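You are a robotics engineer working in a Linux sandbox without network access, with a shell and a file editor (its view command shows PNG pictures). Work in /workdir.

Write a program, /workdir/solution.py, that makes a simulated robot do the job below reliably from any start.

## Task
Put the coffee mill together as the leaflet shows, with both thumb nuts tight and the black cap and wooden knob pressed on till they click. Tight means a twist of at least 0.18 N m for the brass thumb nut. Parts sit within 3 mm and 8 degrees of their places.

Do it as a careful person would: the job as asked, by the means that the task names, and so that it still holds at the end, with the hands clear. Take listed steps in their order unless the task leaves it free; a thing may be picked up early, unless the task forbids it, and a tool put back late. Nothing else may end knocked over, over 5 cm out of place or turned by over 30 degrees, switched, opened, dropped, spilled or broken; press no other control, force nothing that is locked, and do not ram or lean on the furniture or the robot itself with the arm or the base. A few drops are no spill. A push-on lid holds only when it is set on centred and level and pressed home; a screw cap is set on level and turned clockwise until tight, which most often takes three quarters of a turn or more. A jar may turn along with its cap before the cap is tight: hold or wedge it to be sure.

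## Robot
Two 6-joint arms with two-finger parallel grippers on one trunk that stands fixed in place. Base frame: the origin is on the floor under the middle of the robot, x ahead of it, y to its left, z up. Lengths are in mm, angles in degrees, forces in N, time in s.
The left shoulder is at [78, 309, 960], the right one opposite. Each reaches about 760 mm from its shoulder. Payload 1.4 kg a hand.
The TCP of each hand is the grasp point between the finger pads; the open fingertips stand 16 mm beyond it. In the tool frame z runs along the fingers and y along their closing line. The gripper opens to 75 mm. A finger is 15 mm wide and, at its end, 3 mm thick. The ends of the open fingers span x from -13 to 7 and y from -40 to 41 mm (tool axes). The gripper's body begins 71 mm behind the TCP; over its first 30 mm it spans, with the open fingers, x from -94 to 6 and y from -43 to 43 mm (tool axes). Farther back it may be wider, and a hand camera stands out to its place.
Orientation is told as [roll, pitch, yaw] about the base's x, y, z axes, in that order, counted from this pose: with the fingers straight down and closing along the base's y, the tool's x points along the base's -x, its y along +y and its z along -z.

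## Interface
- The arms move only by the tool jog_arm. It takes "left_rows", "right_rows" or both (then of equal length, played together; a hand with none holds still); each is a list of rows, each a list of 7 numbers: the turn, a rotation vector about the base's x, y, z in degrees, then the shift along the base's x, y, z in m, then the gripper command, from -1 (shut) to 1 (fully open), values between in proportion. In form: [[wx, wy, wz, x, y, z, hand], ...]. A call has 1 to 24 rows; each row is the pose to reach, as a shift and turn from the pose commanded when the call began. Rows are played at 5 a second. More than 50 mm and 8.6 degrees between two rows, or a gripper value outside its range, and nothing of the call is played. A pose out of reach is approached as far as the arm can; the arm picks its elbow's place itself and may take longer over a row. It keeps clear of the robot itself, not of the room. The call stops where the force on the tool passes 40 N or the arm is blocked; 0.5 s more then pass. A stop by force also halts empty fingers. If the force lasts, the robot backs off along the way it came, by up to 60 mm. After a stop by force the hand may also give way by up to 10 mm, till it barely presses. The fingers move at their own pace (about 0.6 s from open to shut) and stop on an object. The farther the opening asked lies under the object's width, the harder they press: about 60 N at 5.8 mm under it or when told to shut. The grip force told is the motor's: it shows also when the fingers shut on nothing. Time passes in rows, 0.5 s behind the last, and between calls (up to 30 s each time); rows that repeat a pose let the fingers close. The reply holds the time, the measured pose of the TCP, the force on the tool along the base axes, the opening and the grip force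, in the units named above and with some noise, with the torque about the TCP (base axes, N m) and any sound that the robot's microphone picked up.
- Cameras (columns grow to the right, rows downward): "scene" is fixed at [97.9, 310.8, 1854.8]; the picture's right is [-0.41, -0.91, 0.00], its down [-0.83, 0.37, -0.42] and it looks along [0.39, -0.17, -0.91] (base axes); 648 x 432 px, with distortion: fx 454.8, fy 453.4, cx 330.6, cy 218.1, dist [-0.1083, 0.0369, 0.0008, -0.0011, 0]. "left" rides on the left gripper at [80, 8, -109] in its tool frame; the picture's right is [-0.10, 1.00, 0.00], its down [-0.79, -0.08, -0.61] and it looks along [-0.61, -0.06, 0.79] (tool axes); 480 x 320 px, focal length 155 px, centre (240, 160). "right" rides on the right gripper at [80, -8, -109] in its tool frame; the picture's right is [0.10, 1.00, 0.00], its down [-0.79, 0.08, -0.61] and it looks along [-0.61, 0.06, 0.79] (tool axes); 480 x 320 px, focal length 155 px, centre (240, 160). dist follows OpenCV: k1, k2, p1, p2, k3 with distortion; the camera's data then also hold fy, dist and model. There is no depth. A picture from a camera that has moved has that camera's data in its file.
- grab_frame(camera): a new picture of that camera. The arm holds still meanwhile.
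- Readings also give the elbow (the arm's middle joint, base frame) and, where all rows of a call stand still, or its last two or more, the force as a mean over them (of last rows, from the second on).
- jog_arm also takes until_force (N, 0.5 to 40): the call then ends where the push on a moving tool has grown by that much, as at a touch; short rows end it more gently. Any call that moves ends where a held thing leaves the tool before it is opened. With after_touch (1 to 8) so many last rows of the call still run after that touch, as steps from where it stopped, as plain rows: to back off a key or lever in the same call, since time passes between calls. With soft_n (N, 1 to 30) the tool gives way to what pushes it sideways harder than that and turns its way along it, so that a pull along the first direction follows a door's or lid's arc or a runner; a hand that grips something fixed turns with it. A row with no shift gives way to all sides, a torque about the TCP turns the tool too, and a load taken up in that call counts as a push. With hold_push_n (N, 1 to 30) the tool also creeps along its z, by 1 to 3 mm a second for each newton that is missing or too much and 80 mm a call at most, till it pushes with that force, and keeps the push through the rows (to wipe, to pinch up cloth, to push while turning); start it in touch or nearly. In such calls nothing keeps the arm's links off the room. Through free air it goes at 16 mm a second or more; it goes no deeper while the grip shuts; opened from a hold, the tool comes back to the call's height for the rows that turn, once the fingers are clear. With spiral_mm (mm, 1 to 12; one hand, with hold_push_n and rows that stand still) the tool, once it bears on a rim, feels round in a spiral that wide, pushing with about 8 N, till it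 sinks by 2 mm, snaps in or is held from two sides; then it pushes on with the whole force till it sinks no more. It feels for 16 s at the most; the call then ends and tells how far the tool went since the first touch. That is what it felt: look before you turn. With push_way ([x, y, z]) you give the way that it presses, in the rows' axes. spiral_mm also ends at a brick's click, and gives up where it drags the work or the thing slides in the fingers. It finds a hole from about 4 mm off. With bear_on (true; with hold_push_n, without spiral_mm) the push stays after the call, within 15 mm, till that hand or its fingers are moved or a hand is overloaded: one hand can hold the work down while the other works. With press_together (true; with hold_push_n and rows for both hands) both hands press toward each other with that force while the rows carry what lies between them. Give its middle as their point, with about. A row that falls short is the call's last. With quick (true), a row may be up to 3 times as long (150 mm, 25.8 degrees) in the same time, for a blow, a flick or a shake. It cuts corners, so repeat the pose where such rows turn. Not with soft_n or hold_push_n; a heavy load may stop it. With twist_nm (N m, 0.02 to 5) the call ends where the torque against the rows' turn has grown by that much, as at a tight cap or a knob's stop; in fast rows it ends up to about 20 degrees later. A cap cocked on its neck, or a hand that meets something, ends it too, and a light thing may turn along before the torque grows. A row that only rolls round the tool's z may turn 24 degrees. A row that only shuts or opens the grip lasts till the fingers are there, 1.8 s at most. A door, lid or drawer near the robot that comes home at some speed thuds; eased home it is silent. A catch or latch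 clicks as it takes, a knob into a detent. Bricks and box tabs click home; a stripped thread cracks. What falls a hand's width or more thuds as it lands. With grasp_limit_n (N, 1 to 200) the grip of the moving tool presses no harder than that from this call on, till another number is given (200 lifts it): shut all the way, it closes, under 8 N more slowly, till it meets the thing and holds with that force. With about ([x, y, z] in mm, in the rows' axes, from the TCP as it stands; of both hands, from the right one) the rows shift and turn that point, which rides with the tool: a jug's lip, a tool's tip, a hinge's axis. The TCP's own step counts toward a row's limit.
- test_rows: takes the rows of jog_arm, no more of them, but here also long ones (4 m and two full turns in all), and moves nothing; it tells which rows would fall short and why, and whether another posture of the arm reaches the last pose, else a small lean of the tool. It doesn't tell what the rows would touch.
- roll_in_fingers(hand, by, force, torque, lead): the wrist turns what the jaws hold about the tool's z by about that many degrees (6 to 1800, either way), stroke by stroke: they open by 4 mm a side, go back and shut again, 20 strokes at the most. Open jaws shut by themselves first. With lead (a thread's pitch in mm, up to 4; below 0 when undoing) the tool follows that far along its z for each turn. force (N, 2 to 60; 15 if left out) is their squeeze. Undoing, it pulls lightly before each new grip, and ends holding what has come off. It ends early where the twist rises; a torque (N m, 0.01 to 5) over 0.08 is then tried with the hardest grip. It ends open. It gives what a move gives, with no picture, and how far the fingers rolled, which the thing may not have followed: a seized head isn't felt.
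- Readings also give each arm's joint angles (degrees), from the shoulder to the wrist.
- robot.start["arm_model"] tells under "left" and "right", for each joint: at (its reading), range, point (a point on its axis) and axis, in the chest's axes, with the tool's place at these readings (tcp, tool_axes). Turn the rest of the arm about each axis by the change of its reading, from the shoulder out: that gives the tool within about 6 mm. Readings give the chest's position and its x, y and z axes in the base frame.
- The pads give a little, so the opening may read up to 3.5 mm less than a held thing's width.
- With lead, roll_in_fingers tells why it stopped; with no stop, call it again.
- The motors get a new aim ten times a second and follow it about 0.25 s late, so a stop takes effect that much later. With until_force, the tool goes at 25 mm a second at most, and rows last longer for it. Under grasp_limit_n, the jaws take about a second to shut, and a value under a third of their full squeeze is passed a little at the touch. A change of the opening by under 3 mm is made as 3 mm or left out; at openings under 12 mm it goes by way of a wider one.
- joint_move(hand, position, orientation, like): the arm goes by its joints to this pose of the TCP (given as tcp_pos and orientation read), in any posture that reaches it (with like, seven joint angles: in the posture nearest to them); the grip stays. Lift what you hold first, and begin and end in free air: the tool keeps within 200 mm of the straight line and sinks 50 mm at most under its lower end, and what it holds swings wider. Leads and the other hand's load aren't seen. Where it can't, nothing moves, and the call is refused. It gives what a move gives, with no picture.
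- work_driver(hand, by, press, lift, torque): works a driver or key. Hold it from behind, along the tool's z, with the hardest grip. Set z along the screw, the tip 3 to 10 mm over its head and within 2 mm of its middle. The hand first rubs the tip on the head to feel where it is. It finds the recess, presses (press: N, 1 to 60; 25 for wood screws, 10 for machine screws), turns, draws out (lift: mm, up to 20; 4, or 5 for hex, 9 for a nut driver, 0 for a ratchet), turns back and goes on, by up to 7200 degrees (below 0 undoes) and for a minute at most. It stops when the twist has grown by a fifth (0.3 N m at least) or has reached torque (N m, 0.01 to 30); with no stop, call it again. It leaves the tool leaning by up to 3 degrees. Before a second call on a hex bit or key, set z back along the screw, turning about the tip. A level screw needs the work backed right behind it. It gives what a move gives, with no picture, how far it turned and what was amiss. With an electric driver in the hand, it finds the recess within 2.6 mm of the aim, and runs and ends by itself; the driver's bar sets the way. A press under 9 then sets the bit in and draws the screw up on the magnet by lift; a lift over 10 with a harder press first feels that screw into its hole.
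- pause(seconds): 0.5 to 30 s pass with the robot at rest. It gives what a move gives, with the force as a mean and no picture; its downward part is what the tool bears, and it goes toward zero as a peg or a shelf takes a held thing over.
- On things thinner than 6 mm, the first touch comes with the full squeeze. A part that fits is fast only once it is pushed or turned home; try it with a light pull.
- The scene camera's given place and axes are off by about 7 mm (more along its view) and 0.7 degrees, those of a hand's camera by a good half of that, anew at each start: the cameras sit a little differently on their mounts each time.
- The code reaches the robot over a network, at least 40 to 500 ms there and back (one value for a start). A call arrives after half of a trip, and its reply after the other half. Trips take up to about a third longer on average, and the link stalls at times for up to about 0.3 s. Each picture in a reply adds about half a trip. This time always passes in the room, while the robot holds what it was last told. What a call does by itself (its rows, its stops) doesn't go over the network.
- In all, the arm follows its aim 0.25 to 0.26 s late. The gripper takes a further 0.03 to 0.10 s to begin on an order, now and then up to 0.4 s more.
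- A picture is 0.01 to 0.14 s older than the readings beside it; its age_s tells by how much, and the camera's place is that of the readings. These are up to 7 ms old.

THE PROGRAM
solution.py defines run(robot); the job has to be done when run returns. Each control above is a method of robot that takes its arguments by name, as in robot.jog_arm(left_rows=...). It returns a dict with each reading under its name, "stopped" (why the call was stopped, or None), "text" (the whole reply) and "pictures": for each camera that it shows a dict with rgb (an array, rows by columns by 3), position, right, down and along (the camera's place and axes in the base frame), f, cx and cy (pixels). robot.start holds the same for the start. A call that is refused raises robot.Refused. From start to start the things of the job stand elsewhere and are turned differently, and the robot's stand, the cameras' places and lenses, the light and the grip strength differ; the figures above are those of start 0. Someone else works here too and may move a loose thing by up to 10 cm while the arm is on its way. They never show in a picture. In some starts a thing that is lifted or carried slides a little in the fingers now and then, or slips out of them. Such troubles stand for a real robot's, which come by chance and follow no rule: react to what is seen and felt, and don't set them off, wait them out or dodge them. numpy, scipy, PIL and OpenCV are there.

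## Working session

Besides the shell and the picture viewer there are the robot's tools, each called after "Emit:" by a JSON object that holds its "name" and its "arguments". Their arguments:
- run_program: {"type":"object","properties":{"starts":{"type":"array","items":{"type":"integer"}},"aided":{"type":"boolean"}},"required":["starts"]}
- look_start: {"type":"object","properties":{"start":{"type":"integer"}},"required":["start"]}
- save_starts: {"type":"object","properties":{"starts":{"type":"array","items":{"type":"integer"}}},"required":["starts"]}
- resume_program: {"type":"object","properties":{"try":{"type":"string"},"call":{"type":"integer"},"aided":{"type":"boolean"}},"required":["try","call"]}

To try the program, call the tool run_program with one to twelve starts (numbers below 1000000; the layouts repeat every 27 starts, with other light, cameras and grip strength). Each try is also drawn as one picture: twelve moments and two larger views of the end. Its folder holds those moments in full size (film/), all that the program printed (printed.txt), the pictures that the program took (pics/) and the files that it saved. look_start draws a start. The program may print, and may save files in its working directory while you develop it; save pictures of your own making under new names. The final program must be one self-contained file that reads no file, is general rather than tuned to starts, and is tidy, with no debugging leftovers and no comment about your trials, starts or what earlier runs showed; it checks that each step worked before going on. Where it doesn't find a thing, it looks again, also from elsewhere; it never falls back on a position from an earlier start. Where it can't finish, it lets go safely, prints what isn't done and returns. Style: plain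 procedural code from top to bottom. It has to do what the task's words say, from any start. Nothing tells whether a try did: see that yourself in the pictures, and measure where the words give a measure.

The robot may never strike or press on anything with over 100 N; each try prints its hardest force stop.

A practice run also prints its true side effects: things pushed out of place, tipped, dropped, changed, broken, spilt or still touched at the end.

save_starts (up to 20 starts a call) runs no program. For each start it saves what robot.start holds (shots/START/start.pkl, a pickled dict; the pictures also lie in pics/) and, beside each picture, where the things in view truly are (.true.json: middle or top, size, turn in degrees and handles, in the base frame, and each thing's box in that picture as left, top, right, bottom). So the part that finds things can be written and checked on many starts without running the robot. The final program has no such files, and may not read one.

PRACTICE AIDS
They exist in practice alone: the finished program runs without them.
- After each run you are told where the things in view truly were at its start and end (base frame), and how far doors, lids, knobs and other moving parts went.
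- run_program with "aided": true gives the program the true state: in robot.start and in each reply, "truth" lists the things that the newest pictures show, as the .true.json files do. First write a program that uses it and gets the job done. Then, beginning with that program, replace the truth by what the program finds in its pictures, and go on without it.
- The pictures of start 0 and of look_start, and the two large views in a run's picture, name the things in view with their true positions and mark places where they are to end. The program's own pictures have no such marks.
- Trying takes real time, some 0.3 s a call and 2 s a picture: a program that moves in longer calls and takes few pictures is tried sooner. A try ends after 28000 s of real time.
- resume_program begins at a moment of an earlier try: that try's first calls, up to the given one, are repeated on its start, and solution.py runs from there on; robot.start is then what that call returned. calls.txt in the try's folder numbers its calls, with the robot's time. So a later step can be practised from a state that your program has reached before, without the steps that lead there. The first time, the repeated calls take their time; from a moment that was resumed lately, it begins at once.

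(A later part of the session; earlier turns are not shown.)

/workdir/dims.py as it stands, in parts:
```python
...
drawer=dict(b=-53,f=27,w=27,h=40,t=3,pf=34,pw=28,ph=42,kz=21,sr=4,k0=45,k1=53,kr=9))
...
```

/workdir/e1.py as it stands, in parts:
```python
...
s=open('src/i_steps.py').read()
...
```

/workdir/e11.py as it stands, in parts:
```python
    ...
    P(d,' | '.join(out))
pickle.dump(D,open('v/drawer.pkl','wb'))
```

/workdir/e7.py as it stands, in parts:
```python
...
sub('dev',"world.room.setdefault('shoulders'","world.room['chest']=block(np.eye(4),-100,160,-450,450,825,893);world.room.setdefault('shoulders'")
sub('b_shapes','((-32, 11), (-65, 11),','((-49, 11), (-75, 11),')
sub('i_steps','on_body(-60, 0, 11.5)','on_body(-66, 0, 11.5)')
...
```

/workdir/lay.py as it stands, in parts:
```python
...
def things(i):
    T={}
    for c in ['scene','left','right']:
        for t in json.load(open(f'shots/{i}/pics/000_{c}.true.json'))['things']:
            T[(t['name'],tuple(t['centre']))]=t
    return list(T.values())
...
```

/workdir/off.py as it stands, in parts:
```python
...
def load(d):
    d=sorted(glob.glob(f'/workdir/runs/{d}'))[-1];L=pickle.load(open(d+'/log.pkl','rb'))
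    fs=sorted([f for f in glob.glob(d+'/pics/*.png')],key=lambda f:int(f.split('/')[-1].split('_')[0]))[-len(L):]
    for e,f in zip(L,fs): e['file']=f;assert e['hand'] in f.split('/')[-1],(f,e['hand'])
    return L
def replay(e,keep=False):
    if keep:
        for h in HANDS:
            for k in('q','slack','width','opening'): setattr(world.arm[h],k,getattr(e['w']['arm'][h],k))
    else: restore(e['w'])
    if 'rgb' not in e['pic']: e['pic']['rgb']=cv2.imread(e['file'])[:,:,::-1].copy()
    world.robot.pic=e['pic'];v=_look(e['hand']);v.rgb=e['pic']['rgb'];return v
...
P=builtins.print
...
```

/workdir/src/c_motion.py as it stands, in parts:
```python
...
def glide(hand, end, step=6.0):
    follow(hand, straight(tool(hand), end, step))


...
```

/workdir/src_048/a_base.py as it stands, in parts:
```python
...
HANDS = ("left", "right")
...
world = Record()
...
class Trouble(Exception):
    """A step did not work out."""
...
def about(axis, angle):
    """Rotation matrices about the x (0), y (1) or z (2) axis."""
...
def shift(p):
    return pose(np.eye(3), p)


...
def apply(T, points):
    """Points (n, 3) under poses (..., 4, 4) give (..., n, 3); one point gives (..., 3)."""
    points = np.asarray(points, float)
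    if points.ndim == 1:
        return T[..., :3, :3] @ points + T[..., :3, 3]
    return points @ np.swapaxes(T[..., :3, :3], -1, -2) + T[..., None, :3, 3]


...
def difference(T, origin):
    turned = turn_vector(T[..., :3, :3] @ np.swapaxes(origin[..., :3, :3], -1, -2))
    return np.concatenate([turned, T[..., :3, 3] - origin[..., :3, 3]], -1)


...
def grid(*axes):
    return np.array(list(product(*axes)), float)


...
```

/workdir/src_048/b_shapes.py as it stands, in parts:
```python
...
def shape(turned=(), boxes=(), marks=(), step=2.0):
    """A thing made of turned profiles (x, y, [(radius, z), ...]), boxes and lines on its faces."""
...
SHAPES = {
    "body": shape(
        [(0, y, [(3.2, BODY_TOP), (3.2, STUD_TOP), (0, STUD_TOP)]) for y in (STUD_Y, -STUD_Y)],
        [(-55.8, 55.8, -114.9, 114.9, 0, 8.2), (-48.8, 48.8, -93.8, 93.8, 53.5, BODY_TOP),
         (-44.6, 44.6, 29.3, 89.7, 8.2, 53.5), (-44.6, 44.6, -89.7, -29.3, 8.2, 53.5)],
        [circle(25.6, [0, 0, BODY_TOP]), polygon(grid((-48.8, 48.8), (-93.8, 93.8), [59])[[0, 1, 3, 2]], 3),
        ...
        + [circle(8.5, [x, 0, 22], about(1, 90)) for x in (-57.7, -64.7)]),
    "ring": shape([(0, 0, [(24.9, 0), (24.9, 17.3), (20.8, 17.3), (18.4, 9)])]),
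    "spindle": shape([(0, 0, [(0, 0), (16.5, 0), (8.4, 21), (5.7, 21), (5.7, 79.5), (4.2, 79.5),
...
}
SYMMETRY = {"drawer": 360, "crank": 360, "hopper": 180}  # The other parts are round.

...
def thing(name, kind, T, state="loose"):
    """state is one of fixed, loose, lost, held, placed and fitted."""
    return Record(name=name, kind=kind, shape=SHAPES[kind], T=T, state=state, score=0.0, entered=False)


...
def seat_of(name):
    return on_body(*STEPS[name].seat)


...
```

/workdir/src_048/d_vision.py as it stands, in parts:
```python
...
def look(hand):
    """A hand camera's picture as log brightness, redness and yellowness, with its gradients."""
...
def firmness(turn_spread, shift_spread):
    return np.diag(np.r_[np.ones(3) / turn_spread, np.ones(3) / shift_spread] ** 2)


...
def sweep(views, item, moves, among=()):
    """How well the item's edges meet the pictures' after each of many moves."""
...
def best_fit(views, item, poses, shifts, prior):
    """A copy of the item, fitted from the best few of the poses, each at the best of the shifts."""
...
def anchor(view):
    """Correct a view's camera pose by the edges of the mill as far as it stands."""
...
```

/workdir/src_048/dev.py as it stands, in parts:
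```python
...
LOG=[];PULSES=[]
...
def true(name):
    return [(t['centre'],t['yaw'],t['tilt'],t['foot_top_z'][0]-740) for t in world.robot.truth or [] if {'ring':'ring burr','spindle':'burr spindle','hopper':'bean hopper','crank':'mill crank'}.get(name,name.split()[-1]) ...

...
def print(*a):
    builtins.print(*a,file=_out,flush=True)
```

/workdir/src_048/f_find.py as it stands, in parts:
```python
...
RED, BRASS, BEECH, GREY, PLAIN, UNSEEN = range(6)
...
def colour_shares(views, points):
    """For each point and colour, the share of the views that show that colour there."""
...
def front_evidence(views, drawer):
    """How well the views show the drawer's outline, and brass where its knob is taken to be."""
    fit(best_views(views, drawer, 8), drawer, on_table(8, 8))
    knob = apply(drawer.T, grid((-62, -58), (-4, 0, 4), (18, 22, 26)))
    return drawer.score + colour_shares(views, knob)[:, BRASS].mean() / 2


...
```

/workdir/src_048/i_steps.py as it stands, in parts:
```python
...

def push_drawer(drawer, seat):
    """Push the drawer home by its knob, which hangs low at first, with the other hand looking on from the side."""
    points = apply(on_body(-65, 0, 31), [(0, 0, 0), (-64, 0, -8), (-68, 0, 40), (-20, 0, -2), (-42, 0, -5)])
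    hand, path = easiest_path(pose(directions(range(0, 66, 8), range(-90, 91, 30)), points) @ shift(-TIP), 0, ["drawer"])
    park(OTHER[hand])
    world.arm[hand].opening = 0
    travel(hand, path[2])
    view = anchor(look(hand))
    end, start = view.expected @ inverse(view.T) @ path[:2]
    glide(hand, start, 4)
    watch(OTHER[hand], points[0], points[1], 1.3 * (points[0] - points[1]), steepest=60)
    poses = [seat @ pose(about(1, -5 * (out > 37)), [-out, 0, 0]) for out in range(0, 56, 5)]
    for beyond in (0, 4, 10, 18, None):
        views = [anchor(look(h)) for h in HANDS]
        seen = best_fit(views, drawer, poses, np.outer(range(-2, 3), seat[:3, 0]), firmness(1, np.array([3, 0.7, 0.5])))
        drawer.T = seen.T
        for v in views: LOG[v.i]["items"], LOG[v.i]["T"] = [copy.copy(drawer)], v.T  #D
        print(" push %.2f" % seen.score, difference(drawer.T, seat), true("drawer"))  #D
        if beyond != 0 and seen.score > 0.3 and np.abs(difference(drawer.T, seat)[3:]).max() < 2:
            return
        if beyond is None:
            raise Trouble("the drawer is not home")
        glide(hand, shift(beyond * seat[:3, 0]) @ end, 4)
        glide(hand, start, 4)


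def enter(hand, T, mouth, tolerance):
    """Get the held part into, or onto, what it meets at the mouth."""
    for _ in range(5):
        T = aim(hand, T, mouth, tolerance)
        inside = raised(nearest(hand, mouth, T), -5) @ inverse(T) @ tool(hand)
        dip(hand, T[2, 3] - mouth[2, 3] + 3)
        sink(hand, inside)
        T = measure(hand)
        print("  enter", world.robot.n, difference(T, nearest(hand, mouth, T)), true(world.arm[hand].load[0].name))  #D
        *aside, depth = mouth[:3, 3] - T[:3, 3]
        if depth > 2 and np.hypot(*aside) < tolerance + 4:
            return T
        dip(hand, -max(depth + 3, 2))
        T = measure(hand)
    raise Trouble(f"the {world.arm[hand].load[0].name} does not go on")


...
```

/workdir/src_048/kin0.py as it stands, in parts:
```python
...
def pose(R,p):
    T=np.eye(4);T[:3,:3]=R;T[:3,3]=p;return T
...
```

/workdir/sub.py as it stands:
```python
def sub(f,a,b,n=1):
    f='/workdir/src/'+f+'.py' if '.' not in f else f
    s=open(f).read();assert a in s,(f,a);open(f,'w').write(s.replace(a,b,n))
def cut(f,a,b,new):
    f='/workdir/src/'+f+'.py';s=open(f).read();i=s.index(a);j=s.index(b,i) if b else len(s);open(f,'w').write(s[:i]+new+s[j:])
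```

View /workdir/v/a.png

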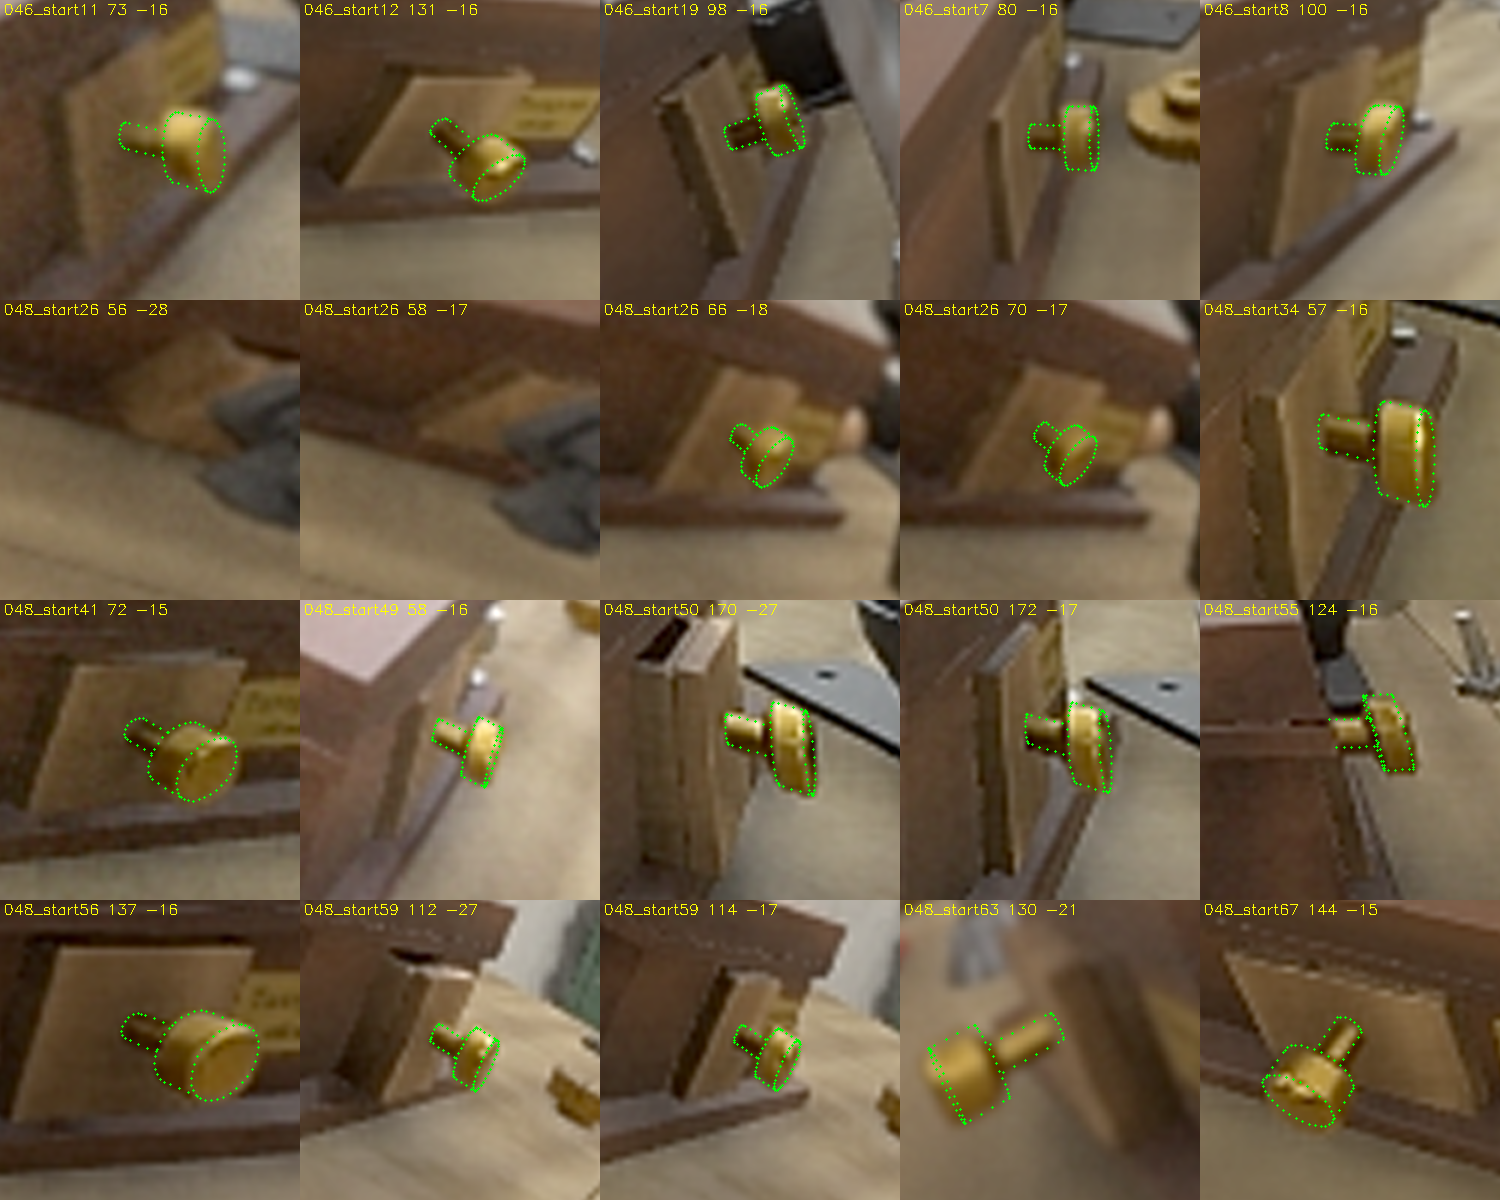

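```bash
cd /workdir && cat > e12.py <<'EOF'
from off import *
D=pickle.load(open('v/drawer.pkl','rb'));ims=[]
SHAPES['pull']=shape([(0,0,[(3.2,0),(3.2,11.1),(8.5,11.1),(8.5,18.1),(0,18.1)])])
PULL=pose(about(1,-90),[-46.6,0,22])
for d,k,e0,e1,rel in D:
    V=[]
    for e in (e0,e1):
        v=replay(e);v.T=e['T'];v.doubt=.15;V.append(v)
    seat=seat_of('drawer');outs=np.arange(-2,56)
    poses=[seat @ pose(about(1, -5 * (out > 37)), [-out, 0, 0]) for out in outs]
    sh=shift(grid([0],(-.7,0,.7),(-.7,0,.7)))
    a=np.array([sweep(V,thing('drawer','drawer',T),sh,[world.things['body']]).max() for T in poses])
    b=np.array([sweep(V,thing('drawer','pull',T@PULL),sh).max() for T in poses])
    knob=grid((-64,-61, -58), (-6, 0, 6), (16, 22, 28))
    c=colour_shares(V,apply(np.array(poses),knob).reshape(-1,3))[:,BRASS].reshape(len(poses),-1).mean(1)
    def f(s):
        j=s.argmax();return '%3d %.2f %.2f'%(-outs[j],s[j],s[j]-s[np.abs(outs-outs[j])>3].max())
    seen=best_fit(V,thing('drawer','pull',seat),np.array(poses[2::5])@PULL,np.outer(range(-2, 3), seat[:3, 0]), firmness(1, np.array([3, 0.7, 0.5])))
    P(d,k,'true %5.1f'%(rel+17),'|',f(a),'|',f(b),'|',f(c),'|',f(a+b),'|',f(a+b+c/2),'| %.2f'%seen.score,difference(seen.T,seat@PULL)[3:])
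EOF
python e12.py
```

```text
046_start11 71 true -46.6 | -45 0.55 0.07 | -46 0.48 0.21 | -45 0.92 0.09 | -45 1.03 0.35 | -45 1.49 0.47 | 0.55 [-46.85   1.49  -3.86]
046_start11 73 true   0.5 |   1 0.54 0.14 |   1 0.45 0.15 |   1 0.96 0.18 |   1 0.99 0.30 |   1 1.47 0.39 | 0.42 [ 1.11 -0.78 -0.33]
046_start12 129 true -47.5 | -45 0.54 0.09 | -46 0.40 0.05 | -45 0.82 0.10 | -46 0.93 0.15 | -45 1.34 0.22 | 0.46 [-48.18   1.05  -4.23]
046_start12 131 true   0.5 |   1 0.59 0.06 |   1 0.46 0.09 |   1 0.96 0.10 |   1 1.05 0.19 |   1 1.53 0.24 | 0.48 [-0.63 -0.6  -0.3 ]
046_start19 96 true -47.7 | -45 0.54 0.03 | -47 0.33 0.09 | -46 0.93 0.12 | -47 0.86 0.19 | -45 1.32 0.16 | 0.56 [-48.02  -5.33  -4.24]
046_start19 98 true   0.6 |   1 0.60 0.12 |   2 0.44 0.12 |   1 0.94 0.19 |   1 1.03 0.33 |   1 1.50 0.43 | 0.52 [ 2.18 -0.52 -0.29]
046_start7 78 true -48.5 | -47 0.48 0.07 | -47 0.30 0.08 | -46 0.91 0.10 | -47 0.78 0.19 | -47 1.23 0.24 | 0.49 [-48.2    0.08  -3.96]
046_start7 80 true   0.5 |   0 0.54 0.11 |   1 0.41 0.14 |   0 0.89 0.16 |   1 0.94 0.24 |   0 1.38 0.36 | 0.48 [ 1.16 -0.23 -0.18]
046_start8 98 true -49.6 | -48 0.56 0.06 | -48 0.44 0.15 | -46 0.90 0.10 | -48 1.00 0.28 | -48 1.42 0.27 | 0.60 [-49.23   5.09  -4.49]
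046_start8 100 true   0.6 |   2 0.57 0.13 |   1 0.47 0.15 |   2 0.97 0.12 |   1 1.04 0.28 |   2 1.52 0.29 | 0.51 [ 0.68 -0.92 -0.37]
048_start26 54 true -48.0 | -49 0.46 0.00 | -42 0.40 0.02 | -39 0.80 0.07 | -43 0.86 0.03 | -42 1.23 0.05 | 0.44 [-46.95   1.49  -4.15]
048_start26 56 true -11.0 | -10 0.53 0.01 |  -6 0.47 0.01 | -11 0.94 0.00 | -10 1.00 0.03 | -10 1.47 0.07 | 0.44 [-8.61 -0.82 -0.33]
048_start26 58 true   0.0 |   2 0.59 0.06 |   2 0.46 0.02 |  -2 0.94 0.04 |   2 1.04 0.09 |   1 1.51 0.13 | 0.44 [ 1.13 -0.93 -0.26]
048_start26 60 true  -1.0 |   2 0.54 0.03 |   2 0.48 0.04 |  -7 0.87 0.00 |   2 1.02 0.07 |   2 1.45 0.07 | 0.45 [ 0.8  -1.03 -0.3 ]
048_start26 62 true  -1.0 |   2 0.52 0.04 |   1 0.47 0.00 |   1 0.98 0.07 |   2 0.98 0.04 |   2 1.47 0.06 | 0.45 [-2.63 -0.81 -0.2 ]
048_start26 66 true  -1.0 |   2 0.55 0.02 |  -1 0.44 0.09 |   0 0.97 0.05 |   2 0.98 0.03 |   2 1.46 0.03 | 0.44 [-0.87 -1.   -0.18]
048_start26 68 true   0.0 |   2 0.56 0.02 |   1 0.42 0.04 |  -1 0.91 0.03 |   2 0.98 0.04 |   2 1.43 0.05 | 0.40 [ 0.32 -0.89 -0.21]
048_start26 70 true   0.0 |   2 0.57 0.04 |   1 0.45 0.05 |  -1 0.94 0.06 |   2 1.02 0.07 |   2 1.48 0.07 | 0.45 [ 0.37 -0.84 -0.22]
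048_start34 55 true -47.0 | -46 0.60 0.10 | -47 0.48 0.21 | -47 0.95 0.15 | -47 1.07 0.37 | -47 1.54 0.48 | 0.47 [-48.16  -0.04  -4.54]
048_start34 57 true   1.0 |   1 0.54 0.15 |   0 0.48 0.26 |   2 0.86 0.03 |   1 1.02 0.37 |   1 1.45 0.44 | 0.51 [ 0.64 -0.69 -0.29]
048_start41 70 true -46.0 | -45 0.58 0.09 | -44 0.48 0.26 | -44 0.95 0.05 | -44 1.06 0.37 | -44 1.53 0.50 | 0.53 [-46.18   2.4   -4.25]
048_start41 72 true   2.1 |   2 0.51 0.06 |   2 0.45 0.15 |   1 0.96 0.11 |   2 0.97 0.21 |   2 1.43 0.23 | 0.57 [ 1.43 -0.34 -0.52]
048_start49 56 true -48.0 | -47 0.57 0.08 | -47 0.42 0.16 | -47 0.98 0.09 | -47 0.99 0.29 | -47 1.48 0.33 | 0.54 [-48.71  -1.56  -4.22]
048_start49 58 true   1.0 |   1 0.56 0.14 |   0 0.47 0.14 |   1 0.86 0.10 |   1 1.03 0.21 |   1 1.46 0.26 | 0.48 [ 0.38 -0.6  -0.34]
048_start50 168 true -47.0 | -44 0.65 0.13 | -45 0.50 0.11 | -42 0.91 0.03 | -44 1.15 0.27 | -45 1.59 0.28 | 0.51 [-46.17   2.32  -4.24]
048_start50 170 true -10.0 | -10 0.57 0.09 | -10 0.53 0.14 |  -9 0.86 0.05 | -10 1.10 0.24 | -10 1.52 0.25 | 0.57 [-10.17  -0.69  -0.54]
048_start50 172 true   0.0 |   0 0.66 0.09 |   0 0.52 0.13 |   0 0.90 0.06 |   0 1.18 0.25 |   0 1.63 0.28 | 0.55 [ 0.24 -0.69 -0.59]
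048_start55 122 true -45.1 | -45 0.57 0.10 | -45 0.43 0.09 | -43 0.94 0.07 | -45 1.00 0.19 | -45 1.47 0.19 | 0.47 [-45.81   2.74  -4.31]
048_start55 124 true   1.0 |   0 0.62 0.19 |   0 0.48 0.24 |   2 0.90 0.03 |   0 1.10 0.43 |   0 1.55 0.49 | 0.44 [-0.29 -0.42 -0.64]
048_start56 135 true -47.0 | -45 0.58 0.10 | -45 0.51 0.27 | -44 0.96 0.07 | -45 1.09 0.44 | -45 1.55 0.47 | 0.49 [-46.68   0.63  -4.39]
048_start56 137 true   1.0 |   1 0.54 0.11 |   2 0.50 0.22 |   0 0.95 0.18 |   2 1.03 0.35 |   2 1.50 0.38 | 0.51 [ 1.24 -0.63 -0.31]
048_start59 110 true -47.1 | -44 0.53 0.06 | -44 0.44 0.06 | -43 0.95 0.05 | -44 0.97 0.14 | -44 1.43 0.14 | 0.55 [-46.66   2.2   -3.88]
048_start59 112 true -10.1 | -10 0.55 0.03 | -11 0.39 0.04 |  -8 0.86 0.07 | -10 0.94 0.08 | -10 1.35 0.07 | 0.37 [-10.06   0.03  -0.28]
048_start59 114 true  -0.0 |  -1 0.61 0.09 |   0 0.42 0.12 |   0 0.89 0.08 |   0 1.03 0.21 |   0 1.48 0.25 | 0.42 [-0.39 -0.66 -0.43]
048_start63 128 true -46.1 | -45 0.51 0.08 | -45 0.41 0.11 | -46 0.93 0.08 | -45 0.92 0.19 | -45 1.38 0.24 | 0.40 [-46.9   -1.22  -4.37]
048_start63 130 true  -4.0 |   0 0.48 0.02 |  -6 0.44 0.07 |  -6 0.94 0.04 |  -6 0.89 0.07 |  -6 1.36 0.13 | 0.41 [-5.37  0.41 -0.39]
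048_start67 142 true -46.3 | -46 0.59 0.14 | -46 0.50 0.19 | -46 0.95 0.02 | -46 1.09 0.35 | -46 1.56 0.36 | 0.56 [-47.17  -5.63  -4.  ]
048_start67 144 true   1.9 |   2 0.58 0.15 |   2 0.49 0.14 |   1 0.91 0.14 |   2 1.08 0.29 |   2 1.53 0.33 | 0.53 [ 0.83 -0.92 -0.49]
```

```bash
cd /workdir && python - <<'EOF'
from sub import *
sub('b_shapes','''    "ring": shape([(0, 0, [(24.9''','''    "pull": shape([(0, 0, [(3.2, 0), (3.2, 11.1), (8.5, 11.1), (8.5, 18.1), (0, 18.1)])]),
    "ring": shape([(0, 0, [(24.9''')
sub('b_shapes','''SYMMETRY = {''','''PULL = pose(about(1, -90), [-46.6, 0, 22])  # The brass pull on the drawer's front.
SYMMETRY = {''')
sub('i_steps','''def push_drawer(drawer, seat):
    """Push the drawer home by its knob, which hangs low at first, with the other hand looking on from the side."""''','''def drawer_gap(drawer, seat):
    """How far the drawer stands out of its seat, by its outline and its pull's in both hands' pictures."""
    views, gaps = [anchor(look(hand)) for hand in HANDS], np.arange(-2, 56)
    poses = seat @ pose(about(1, -5 * (gaps > 37)), np.outer(gaps, [-1, 0, 0]))
    aside = shift(grid([0], (-0.7, 0, 0.7), (-0.7, 0, 0.7)))
    scores = np.array([sweep(views, thing("drawer", "drawer", T), aside, None).max()
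                       + sweep(views, thing("drawer", "pull", T @ PULL), aside).max() for T in poses])
    drawer.T = poses[scores.argmax()]
    for v in views: LOG[v.i]["items"], LOG[v.i]["T"] = [copy.copy(drawer)], v.T  #D
    print(" push %.2f" % scores.max(), gaps[scores.argmax()], true("drawer"))  #D
    if scores.max() < 0.6:
        drawer.state = "lost"
        raise Trouble("the drawer is not seen at its place")
    return gaps[scores.argmax()]


def push_drawer(drawer, seat):
    """Push the drawer home by its pull, at least twice as it may catch, with the other hand looking on."""''')
cut('i_steps','    poses = [seat @ pose(about(1, -5 * (out > 37))','def enter(','''    for beyond in (0, 4, 10, 18):
        glide(hand, shift(beyond * seat[:3, 0]) @ end, 4)
        glide(hand, start, 4)
        if beyond and drawer_gap(drawer, seat) < 2:
            return
    raise Trouble("the drawer is not home")


''')
sub('f_find','''and brass where its knob is taken to be."""''','''and brass where its pull is taken to be."""''')
sub('f_find','''    knob = apply(drawer.T, grid((-62, -58), (-4, 0, 4), (18, 22, 26)))
    return drawer.score + colour_shares(views, knob)''','''    pull = apply(drawer.T, grid((-62, -58), (-4, 0, 4), (18, 22, 26)))
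    return drawer.score + colour_shares(views, pull)''')
EOF
sed -n 36,76p src/i_steps.py; cat src/h_handle.py | sed -n '1,49p;81,400p'
```

```text
    raise Trouble("the drawer does not go in")


def drawer_gap(drawer, seat):
    """How far the drawer stands out of its seat, by its outline and its pull's in both hands' pictures."""
    views, gaps = [anchor(look(hand)) for hand in HANDS], np.arange(-2, 56)
    poses = seat @ pose(about(1, -5 * (gaps > 37)), np.outer(gaps, [-1, 0, 0]))
    aside = shift(grid([0], (-0.7, 0, 0.7), (-0.7, 0, 0.7)))
    scores = np.array([sweep(views, thing("drawer", "drawer", T), aside, None).max()
                       + sweep(views, thing("drawer", "pull", T @ PULL), aside).max() for T in poses])
    drawer.T = poses[scores.argmax()]
    for v in views: LOG[v.i]["items"], LOG[v.i]["T"] = [copy.copy(drawer)], v.T  #D
    print(" push %.2f" % scores.max(), gaps[scores.argmax()], true("drawer"))  #D
    if scores.max() < 0.6:
        drawer.state = "lost"
        raise Trouble("the drawer is not seen at its place")
    return gaps[scores.argmax()]


def push_drawer(drawer, seat):
    """Push the drawer home by its pull, at least twice as it may catch, with the other hand looking on."""
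    points = apply(on_body(-65, 0, 31), [(0, 0, 0), (-64, 0, -8), (-68, 0, 40), (-20, 0, -2), (-42, 0, -5)])
    hand, path = easiest_path(pose(directions(range(0, 66, 8), range(-90, 91, 30)), points) @ shift(-TIP), 0, ["drawer"])
    park(OTHER[hand])
    world.arm[hand].opening = 0
    travel(hand, path[2])
    view = anchor(look(hand))
    end, start = view.expected @ inverse(view.T) @ path[:2]
    glide(hand, start, 4)
    watch(OTHER[hand], points[0], points[1], 1.3 * (points[0] - points[1]), steepest=60)
    for beyond in (0, 4, 10, 18):
        glide(hand, shift(beyond * seat[:3, 0]) @ end, 4)
        glide(hand, start, 4)
        if beyond and drawer_gap(drawer, seat) < 2:
            return
    raise Trouble("the drawer is not home")


def enter(hand, T, mouth, tolerance):
    """Get the held part into, or onto, what it meets at the mouth."""
    for _ in range(5):
# ---------------------------------------------------------------- taking and watching

def recheck(views, part, span):
    """Correct a part's place by pictures from close by, unless it is hidden in the last."""
    if visible_edges(views[-1], part).weights.sum() < 15:
        print("   recheck hidden")  #D
        return
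    seen = Record(**vars(part))
    if part.state == "loose":
        seen.T = grounded(part.kind, part.T)
    views = views[:-1] + [Record(**{**vars(views[-1]), "doubt": 0.1})]
    search(views[-1:], seen, on_table(5, span), (span, span, 0), 1.5)
    fit(views, seen, firmness(np.array([0.1, 0.1, 5]), np.array([2, 2, 1])))
    T, score = seen.T, fit(views[-1:], seen, firmness(0.1, 0.3))
    print("   recheck %.2f %d" % (seen.score, seen.seen), difference(T, part.T)[2:])  #D
    LOG[views[-1].i]["items"] = [copy.copy(seen)]  #D
    if score < 0.25:
        part.state = "lost"
        raise Trouble(f"the {part.name} is no longer where it was")
    part.T, part.score = T, score
    if part.state == "loose" and len(views) == 2 and choose_end(views, part, 0.12):
        raise Trouble(f"the {part.name} lies the other way round")


def find_in_hand(views, hand):
    """Fit the held part, which may have slipped, to the views; the holder's comes first."""
    arm = world.arm[hand]
    part, T = arm.load[0], views[0].T @ inverse(camera_mount(hand, arm.cal))
    if arm.width < 1:
        raise Trouble(f"the {part.name} slipped out of the fingers")
    views[0].doubt = 0.1
    axes = np.kron(np.eye(2), T[:3, :3])
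    prior = axes @ firmness(np.array([1, 3, 1]), np.array([1.5, 0.5, 1.5])) @ axes.T
    best = thing(part.name, part.kind, T @ arm.load[1])
    first = fit(views, best, prior)
    if first < max(0.35, part.score - 0.07):
        pitch, spin = grid(range(-35, 36, 5), (-4, 0, 4) if part.kind in SYMMETRY else [0]).T
        poses = T @ pose(about(1, pitch), PAD) @ shift(-PAD) @ arm.load[1] @ pose(about(2, spin))
        shifts = grid(np.arange(-9, 10, 1.5), [0], np.arange(-9, 10, 1.5)) @ T[:3, :3].T
        slid = best_fit(views, part, poses, shifts, prior)
        best = slid if slid.score > first + 0.02 else best
    print("   in hand %.2f %.2f %d" % (first, best.score, best.seen), difference(inverse(T) @ best.T, arm.load[1]), "arm", difference(T, tool(hand))[3:], np.array([getattr(v,"score",0) for v in views]))  #D
    for v in views: LOG[v.i]["items"], LOG[v.i]["T"] = [copy.copy(best)], v.T  #D
    if best.score < 0.22:
        raise Trouble(f"the {part.name} is not seen in the fingers")
    part.T, part.score, arm.load = best.T, best.score, (part, inverse(T) @ best.T)
    return part.T


def examine(part, span):
    """Look at a part that fell or was pushed from close by and from several sides, and find how it lies now."""
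    views, middle = [], middle_of(part)
    for hand in sorted(HANDS, key=lambda h: (bool(world.arm[h].load), np.linalg.norm(middle - SHOULDER[h]))):
        park(OTHER[hand])
        while len(views) < 4 and watch(hand, middle, (views[-1].T if views else tool(hand))[:3, 3], steepest=70):
            views.append(look(hand))
    if not views:
        raise Trouble(f"the {part.name} cannot be seen from close by")
    shifts, options = grid(*[np.arange(-span, span + 1, 2)] * 2, [0]), []
    for angle in LEANS[part.kind]:
        poses = resting_poses(part.kind, [angle])
        poses = grounded(part.kind, shift(middle - apply(poses, part.shape.middle)) @ poses)
        options.append(best_fit(views, part, poses, shifts, on_table(8, 8)))
    best = max(options, key=lambda option: option.score - 0.06 * upset(part.kind, option.T))
    poses = grounded(part.kind, nudged(best.T, grid(*[range(-18, 19, 6)] * 2, *[[0]] * 4)))
    propped = best_fit(views, part, poses, shifts, firmness(5, 5))
    print("  examine", part.name, len(views), np.array([o.score for o in options]), "propped %.2f %.0f" % (propped.score, lean(propped.T)), (middle_of(best) - middle)[:2], [v.i for v in views], true(part.name))  #D
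    best = propped if propped.score > best.score + 0.08 else best
    part.T, part.score, part.state = best.T, best.score, "loose" if best.score > 0.25 else "lost"
    for v in views: LOG[v.i]["items"] = [copy.copy(part)]  #D
    if part.state == "lost":
        raise Trouble(f"the {part.name} is not where it was expected")
    choose_end(views, part)


def pick(part, move):
    """Grip a part and, if it lies on the table, lift it."""
    hand, arm, views, loose = move.hand, world.arm[move.hand], [], part.state == "loose"
    park(OTHER[hand])
    arm.opening = opening_for(move.width)
    pace = 4 if clearance(hand, lifting(part.T) @ move.grasp, arm.opening, ignore=[part.name]).min() < 10 else 8
    above = raised(part.T @ move.grasp, np.array([90, 70, 55, 35]))
    travel(hand, *above[np.argsort(-np.minimum(clearance(hand, above, arm.opening), 12), kind="stable")])
    for span, height in ((12, 35), (9, 3), (5, 0)):
        views.append(look(hand))
        recheck(views, part, span)
        if height:
            glide(hand, raised(part.T @ move.grasp, height), pace)
    settle(hand, part.T @ move.grasp)
    print("   settled", difference(tool(hand), part.T @ move.grasp))  #D
    held = inverse(tool(hand)) @ part.T
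    set_fingers(hand, 0)
    print("   width", arm.width, world.reply[hand + "_gripper_force"])  #D
    if abs(arm.width - move.width) > 4.5 or arm.width < 1:
        part.state = "lost" if loose else part.state
        raise Trouble(f"the fingers missed the {part.name}")
    held[1, 3] = inverse(move.grasp)[1, 3]
    part.state, part.entered, arm.load = "held", not loose, (part, held)
    arm.drag, arm.drag_doubt[-1, -1] = np.r_[arm.drag[:-1], WEIGHTS[part.kind]], DRAG_SPREAD[-1] ** 2
    if loose:
        world.heard = ""
        glide(hand, raised(tool(hand), 40), pace + 2)
        find_in_hand([look(hand)], hand)


def let_go(hand):
    """Open the fingers and draw back the clearest way."""
    arm = world.arm[hand]
    if arm.load:
        arm.load[0].state, arm.load = "placed" if arm.load[0].entered else "loose", None
    set_fingers(hand, opening_for(arm.width))
    draw_back(hand)


def draw_back(hand):
    T, arm = tool(hand), world.arm[hand]
    ways = about(1, np.arange(90, 271, 15))[:, :, 2] @ T[:3, :3].T
    paths = shift(ways[:, None] * np.array([12, 25, 40])[:, None]) @ T
    merit = np.minimum(clearance(hand, paths, arm.width), 25).sum(1) + 5 * np.minimum(joint_room(hand, paths).min(1), 0)
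    glide(hand, paths[merit.argmax(), -1], 8)


def put_down(hand, spot=None):
    """Put the held part down at a spot or, failing that, at the free one that the arm reaches best."""
    arm = world.arm[hand]
    part = arm.load[0]

    def ease_at(spots):
        return ease(hand, lifting(spots[:, None]) @ inverse(arm.load[1]), opening_for(arm.width))

    park(OTHER[hand])
    if spot is None or ease_at(spot[None]) < -0.2:
        spots = free_spots(part, 900, LEANS[part.kind] + TIPPING[:2])
        merit = ease_at(spots) * np.where(upset(part.kind, spots), 0.1, 1)
        merit /= 1 + np.linalg.norm(spots - part.T, axis=(1, 2)) / 2000
        spot = spots[max(np.argsort(-merit)[:25], key=lambda k: min(
            merit[k], easiest_pick(thing(part.name, part.kind, spots[k])).ease + 0.2))]
    travel(hand, *raised(spot, np.array([25, 50])) @ inverse(arm.load[1]))
    find_in_hand([look(hand)], hand)
    if ease_at(spot[None]) < -0.2:
        spot = grounded(part.kind, part.T)
    glide(hand, raised(spot, 12) @ inverse(arm.load[1]))
    glide(hand, raised(spot, -2) @ inverse(arm.load[1]), 3)
    sink(hand, raised(spot, 1) @ inverse(arm.load[1]), 2)
    print("   down", difference(part.T, spot))  #D
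    if part.T[2, 3] > spot[2, 3] + 8:
        raise Trouble(f"the {part.name} does not get down to the table")
    part.T = pose(spot[:3, :3], [*part.T[:2, 3], spot[2, 3]])
    let_go(hand)
    if upset(part.kind, spot):
        examine(part, 30)


def move_away(part, waiting=()):
    """Put a part on a free spot of the table."""
    make_room(part, waiting)
    move = plan(part, stations(part.name), aside=True)
    print(" away", part.name, move.hand, move.info)  #D
    pick(part, move)
    put_down(move.hand, move.goal)


def make_room(part, waiting=()):
    """Get a part out from behind the mill if it is out of reach there, and move its neighbours if need be."""
    waiting, spindle, body = (*waiting, part.name), world.things["spindle"], world.things["body"]
    x, y, _ = apply(inverse(body.T), middle_of(part))
    if x > 55 and spindle.state == "loose" and part is not spindle and easiest_pick(part, loose_parts()).ease < 0.1:
        lane = block(body.T, 55, 150, min(y - 80, -220), y, 0, 50)
        for other in sorted(loose_parts(), key=lambda item: item.T[1, 3]):
            if other.name not in waiting and distance_to(lane, points_of(other)).min() < 0:
                move_away(other, waiting)
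        push_out(part, spindle)
    for other in in_the_way(part):
        if other.name not in waiting:
            move_away(other, waiting)


def push_out(part, spindle):
    """Slide a part along the wall with the spindle's foot, a little at a time, till a hand can get at it.

    The foot draws the ring by its hole and pushes the other parts from behind.
    """
    hand = None
    for _ in range(12):
        middle = np.r_[middle_of(part)[:2], TABLE + 8]
        ahead = apply(inverse(on_body(0, 0, 0)), middle)[1] - 150
        way = unit(on_body(min(95, 345 + ahead * 0.9), ahead, 8)[:3, 3] - middle)
        behind = 0 if part.kind == "ring" else ((points_of(part) - middle) @ way).min() - 24
        stroke = raised(shift(middle + np.outer(behind + np.array([0, 45, 34, 34, 0]), way)), np.array([0, 0, 0, 35, 35]))
        turned = stroke @ pose(about(2, AZIMUTHS))[:, None]
        if hand and ease(hand, turned @ inverse(world.arm[hand].load[1]), 20).max() < 0.1:
            hand = put_down(hand)
        hand = hand or fetch(spindle, stroke)[0]
        paths = turned @ inverse(world.arm[hand].load[1])
        path = paths[ease(hand, paths, 20).argmax()]
        print(" away push", part.name, hand, apply(inverse(world.things["body"].T), middle)[:2], "%.2f" % ease(hand, paths, 20).max(), joints(hand, path[0]).round())  #D
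        park(OTHER[hand])
        travel(hand, path[-1])
        settle(hand, raised(path[-1], -10), world.arm[hand].load[1][:3, 3], np.diag([0.3, 0.3, 0.1, 0.7, 0.7, 0.1]))
        for goal in [*shift(np.outer([0] if behind else [0, 8, -8], np.cross(UP, way))) @ path[0], *path[1:-1]]:
            glide(hand, goal, 3)
        part.T = shift(20 * way) @ part.T
        examine(part, 28)
        if easiest_pick(part, loose_parts()).ease > 0.5:
            break
    put_down(hand)


def fetch(part, poses):
    """Get a part into a hand that can bring it to the poses."""
    for _ in range(7):
        if part.state == "loose":
            make_room(part)
        move = plan(part, poses)
        print(" plan", part.name, move.hand, move.direct, move.info, joints(move.hand, part.T @ move.grasp).round())  #D
        pick(part, move)
        if move.direct:
            return move.hand, move.goal
        put_down(move.hand, move.goal)
    raise Trouble(f"the {part.name} cannot be gripped the right way round")


# ---------------------------------------------------------------- lining up and lowering

def follow_stack(views):
    """Refit the spindle and what rides on it, which lean and swing in their seats."""
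    stack = [item for item in map(world.things.get, ("spindle", "dial", "cap", "crank")) if item.state == "fitted"]
    spindle, leader, pivot = stack[0], stack[-1], apply(seat_of("spindle"), [0, 0, 35])

    def leaning(vector):
        return pose(turn(vector), pivot) @ shift(-pivot)

    is_crank = leader.kind == "crank"
    leans, yaws, sags = (range(-3, 4), range(-45, 46, 3), (0.5, 2.5, 4.5)) if is_crank else (range(-6, 7), [0], [0])
    options = grid(leans, leans, [0], yaws, sags)
    turned = about(2, heading(leader.T[:3, 0]) + options[:, 3]) @ about(1, options[:, 4])
    upright = pose(turned, seat_of(leader.name)[:3, 3])
    poses = leaning(options[:, :3]) @ upright
    scores = sweep(views, leader, poses @ inverse(leader.T), None) - 0.002 * (options[:, :2] ** 2).sum(1)
    guesses = {k: thing(leader.name, leader.kind, poses[k]) for k in np.argsort(-scores)[:5]}
    prior = firmness(np.array([0.9, 0.9, 3]), 0.6)
    best = guesses[max(guesses, key=lambda k: fit(views, guesses[k], prior, expected=upright[k]))]
    print("   in hand guide %.2f %d" % (best.score, best.seen), difference(best.T, seat_of(leader.name)))  #D
    if best.score > 0.25:
        leader.T, leader.score = best.T, best.score
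    if leader is not spindle:
        leant = leaning(np.degrees(np.cross(UP, unit(apply(leader.T, [0, 0, 9]) - pivot))))
        for item in stack[:-1]:
            item.T = leant @ seat_of(item.name)
        fit(views, spindle, firmness(0.2, 0.1))


def measure(hand):
    """Find where the held part is; while it follows a loose pin, as if that pin were at home."""
    views, part = [anchor(look(h)) for h in (hand, OTHER[hand])], world.arm[hand].load[0]
    T, step = find_in_hand(views, hand), STEPS[part.name]
    if part.kind == "knob" and not part.entered and choose_end(views, part, 0.2):
        world.arm[hand].load = part, inverse(tool(hand)) @ part.T
        raise Trouble("the knob is upside down")
    if step.guide:
        follow_stack(views)
    if not step.guide or T[2, 3] < seat_of(part.name)[2, 3] + step.guided:
        return T
    offset = apply(seat_of(step.guide) @ inverse(world.things[step.guide].T), T[:3, 3]) - T[:3, 3]
    return shift(np.clip(offset, -4, 4) if part.entered and step.guide == "spindle" else offset) @ T


def carry_to(hand, T, goal, step=6.0):
    """Move the held part, which was just seen at T, to goal."""
    arm = world.arm[hand]
    if clearance(hand, goal @ inverse(arm.load[1]), arm.width, other_arm=False) < -3:
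        raise Trouble(f"the {arm.load[0].name} has slid too far in the fingers")
    glide(hand, goal @ inverse(T) @ tool(hand), step)
    learn_drag(hand)


def nearest(hand, goal, T):
    """The goal; for a round part, turned about its upright axis to be nearest to T."""
    return nudged(goal, difference(T, goal) * [0, 0, world.arm[hand].load[0].kind not in SYMMETRY, 0, 0, 0])


def lower(hand, T, goal):
    """Bring the held part, which was just seen at T, over goal and then down to it, by stages and by sight."""
    part, heights = world.arm[hand].load[0], [T[2, 3]]
    while len(heights) < 6 or heights[-1] < heights[-5] - 3:
        goal = nearest(hand, goal, T)
        miss = difference(T, goal)
        print("   lower", world.robot.n, miss, "%.2f" % world.arm[hand].drag[-1])  #D
        if miss[5] < 5:
            return T
        stage = raised(goal, max(miss[5] - (25 if np.abs(miss[:5]).max() < 2.5 else 5), 0))
        if part.entered and len(heights) > 1 and heights[-1] > heights[-2] - 2:
            sink(hand, raised(goal, miss[5] - 5) @ inverse(T) @ tool(hand), 3)
        else:
            carry_to(hand, T, stage, 3)
        T = measure(hand)
        heights.append(T[2, 3])
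    part.entered &= T[2, 3] < seat_of(part.name)[2, 3] + STEPS[part.name].mouths[0][0] - 9
    raise Trouble(f"the {part.name} sticks")


def line_up(hand, T, goal, point, allowed):
    """Bring a point of the held part, just seen at T, to where it is at goal, to within what is allowed."""
    for _ in range(4):
        miss = difference(goal @ shift(point), T @ shift(point))
        print("   line", world.robot.n, miss)  #D
        if np.all(np.abs(miss) < allowed):
            break
        wanted = goal @ inverse(T) @ tool(hand)
        if np.any(np.abs(miss) > [3.5, 3.5, 7, 9, 5, 6]):
            carry_to(hand, T, goal, 4)
        settle(hand, wanted, apply(world.arm[hand].load[1], point), np.diag(1.4 / allowed))
        T = measure(hand)
    return T


def aim(hand, T, mouth, tolerance):
    """Hover where a dip of the shoulder alone, which strays least, takes the held part to the mouth of its place."""
    arm = world.arm[hand]
    allowed = np.array([3, 3, 0.3 if arm.load[0].kind == "hopper" else 6, tolerance, tolerance, 4.5])
    for _ in range(7):
        point = arm.load[1][:3, 3]
        rise = jacobian(hand, arm.q, point)[:, 1]
        rise = rise / rise[5]
        gauge = np.eye(6)
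        gauge[:5, 5] = -rise[:5]
        gauge /= allowed[:, None]
        goal = nudged(nearest(hand, mouth, T), 6.5 * rise)
        miss = difference(goal, T)
        print("   aim", world.robot.n, miss, "%.1f" % np.abs(gauge @ miss).max())  #D
        if np.abs(gauge @ miss).max() < 1:
            break
        if np.any(np.abs(miss) > [3.5, 3.5, 7, 4, 4, 6]) or miss[5] > 4.5:
            carry_to(hand, T, raised(goal, 1.5), 4)
        else:
            settle(hand, goal @ inverse(T) @ tool(hand), point, 1.4 * gauge)
        T = measure(hand)
    return T


def dip(hand, depth):
    """Let the tool down, or up, by the shoulder alone."""
    q = world.arm[hand].q
    step = np.eye(6)[1] * -depth / jacobian(hand, q, PAD)[5, 1]
    play(hand, command_for(hand, q, np.sign(step)) + np.outer(np.minimum(np.arange(10) / 7, 1), step))


def sink(hand, goal, most=5.0, axes=FINGERS_DOWN, point=(0, 0, 0)):
    """Lead the tool to goal along the last of the axes.

    While the point of its load is held up, it presses harder and harder, up to most (N), and feels round.
    """
    arm, force = world.arm[hand], 0
    point = apply(arm.load[1], point)
    miss = (apply(goal, point) - apply(tool(hand), point)) @ axes
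    while force <= most and miss[2] > 1:
        q = motor_angles(hand, shift(-max(miss[2] - 4, 0) * axes[:, 2]) @ goal)
        command = command_for(hand, q, np.clip((q - arm.q) / 0.25, -1, 1))
        pushes = np.vstack([about(2, np.arange(8) * 90.0) @ [0.7, 0, 1], UP]) + np.clip(miss / 5, -0.5, 0.5) * [1, 1, 0]
        play(hand, command + strain(hand, q, force * pushes @ axes.T, point))
        before, miss = miss, (apply(goal, point) - apply(tool(hand), point)) @ axes
        print("   sink", world.robot.n, force, miss, difference(tool(hand), goal)[:3])  #D
        force = force + 1 if miss[2] > before[2] - 1.5 else 0
        if np.hypot(*miss[:2]) > 7:
            break


def clicked():
    """Whether a catch was heard since the last part left the table."""
```

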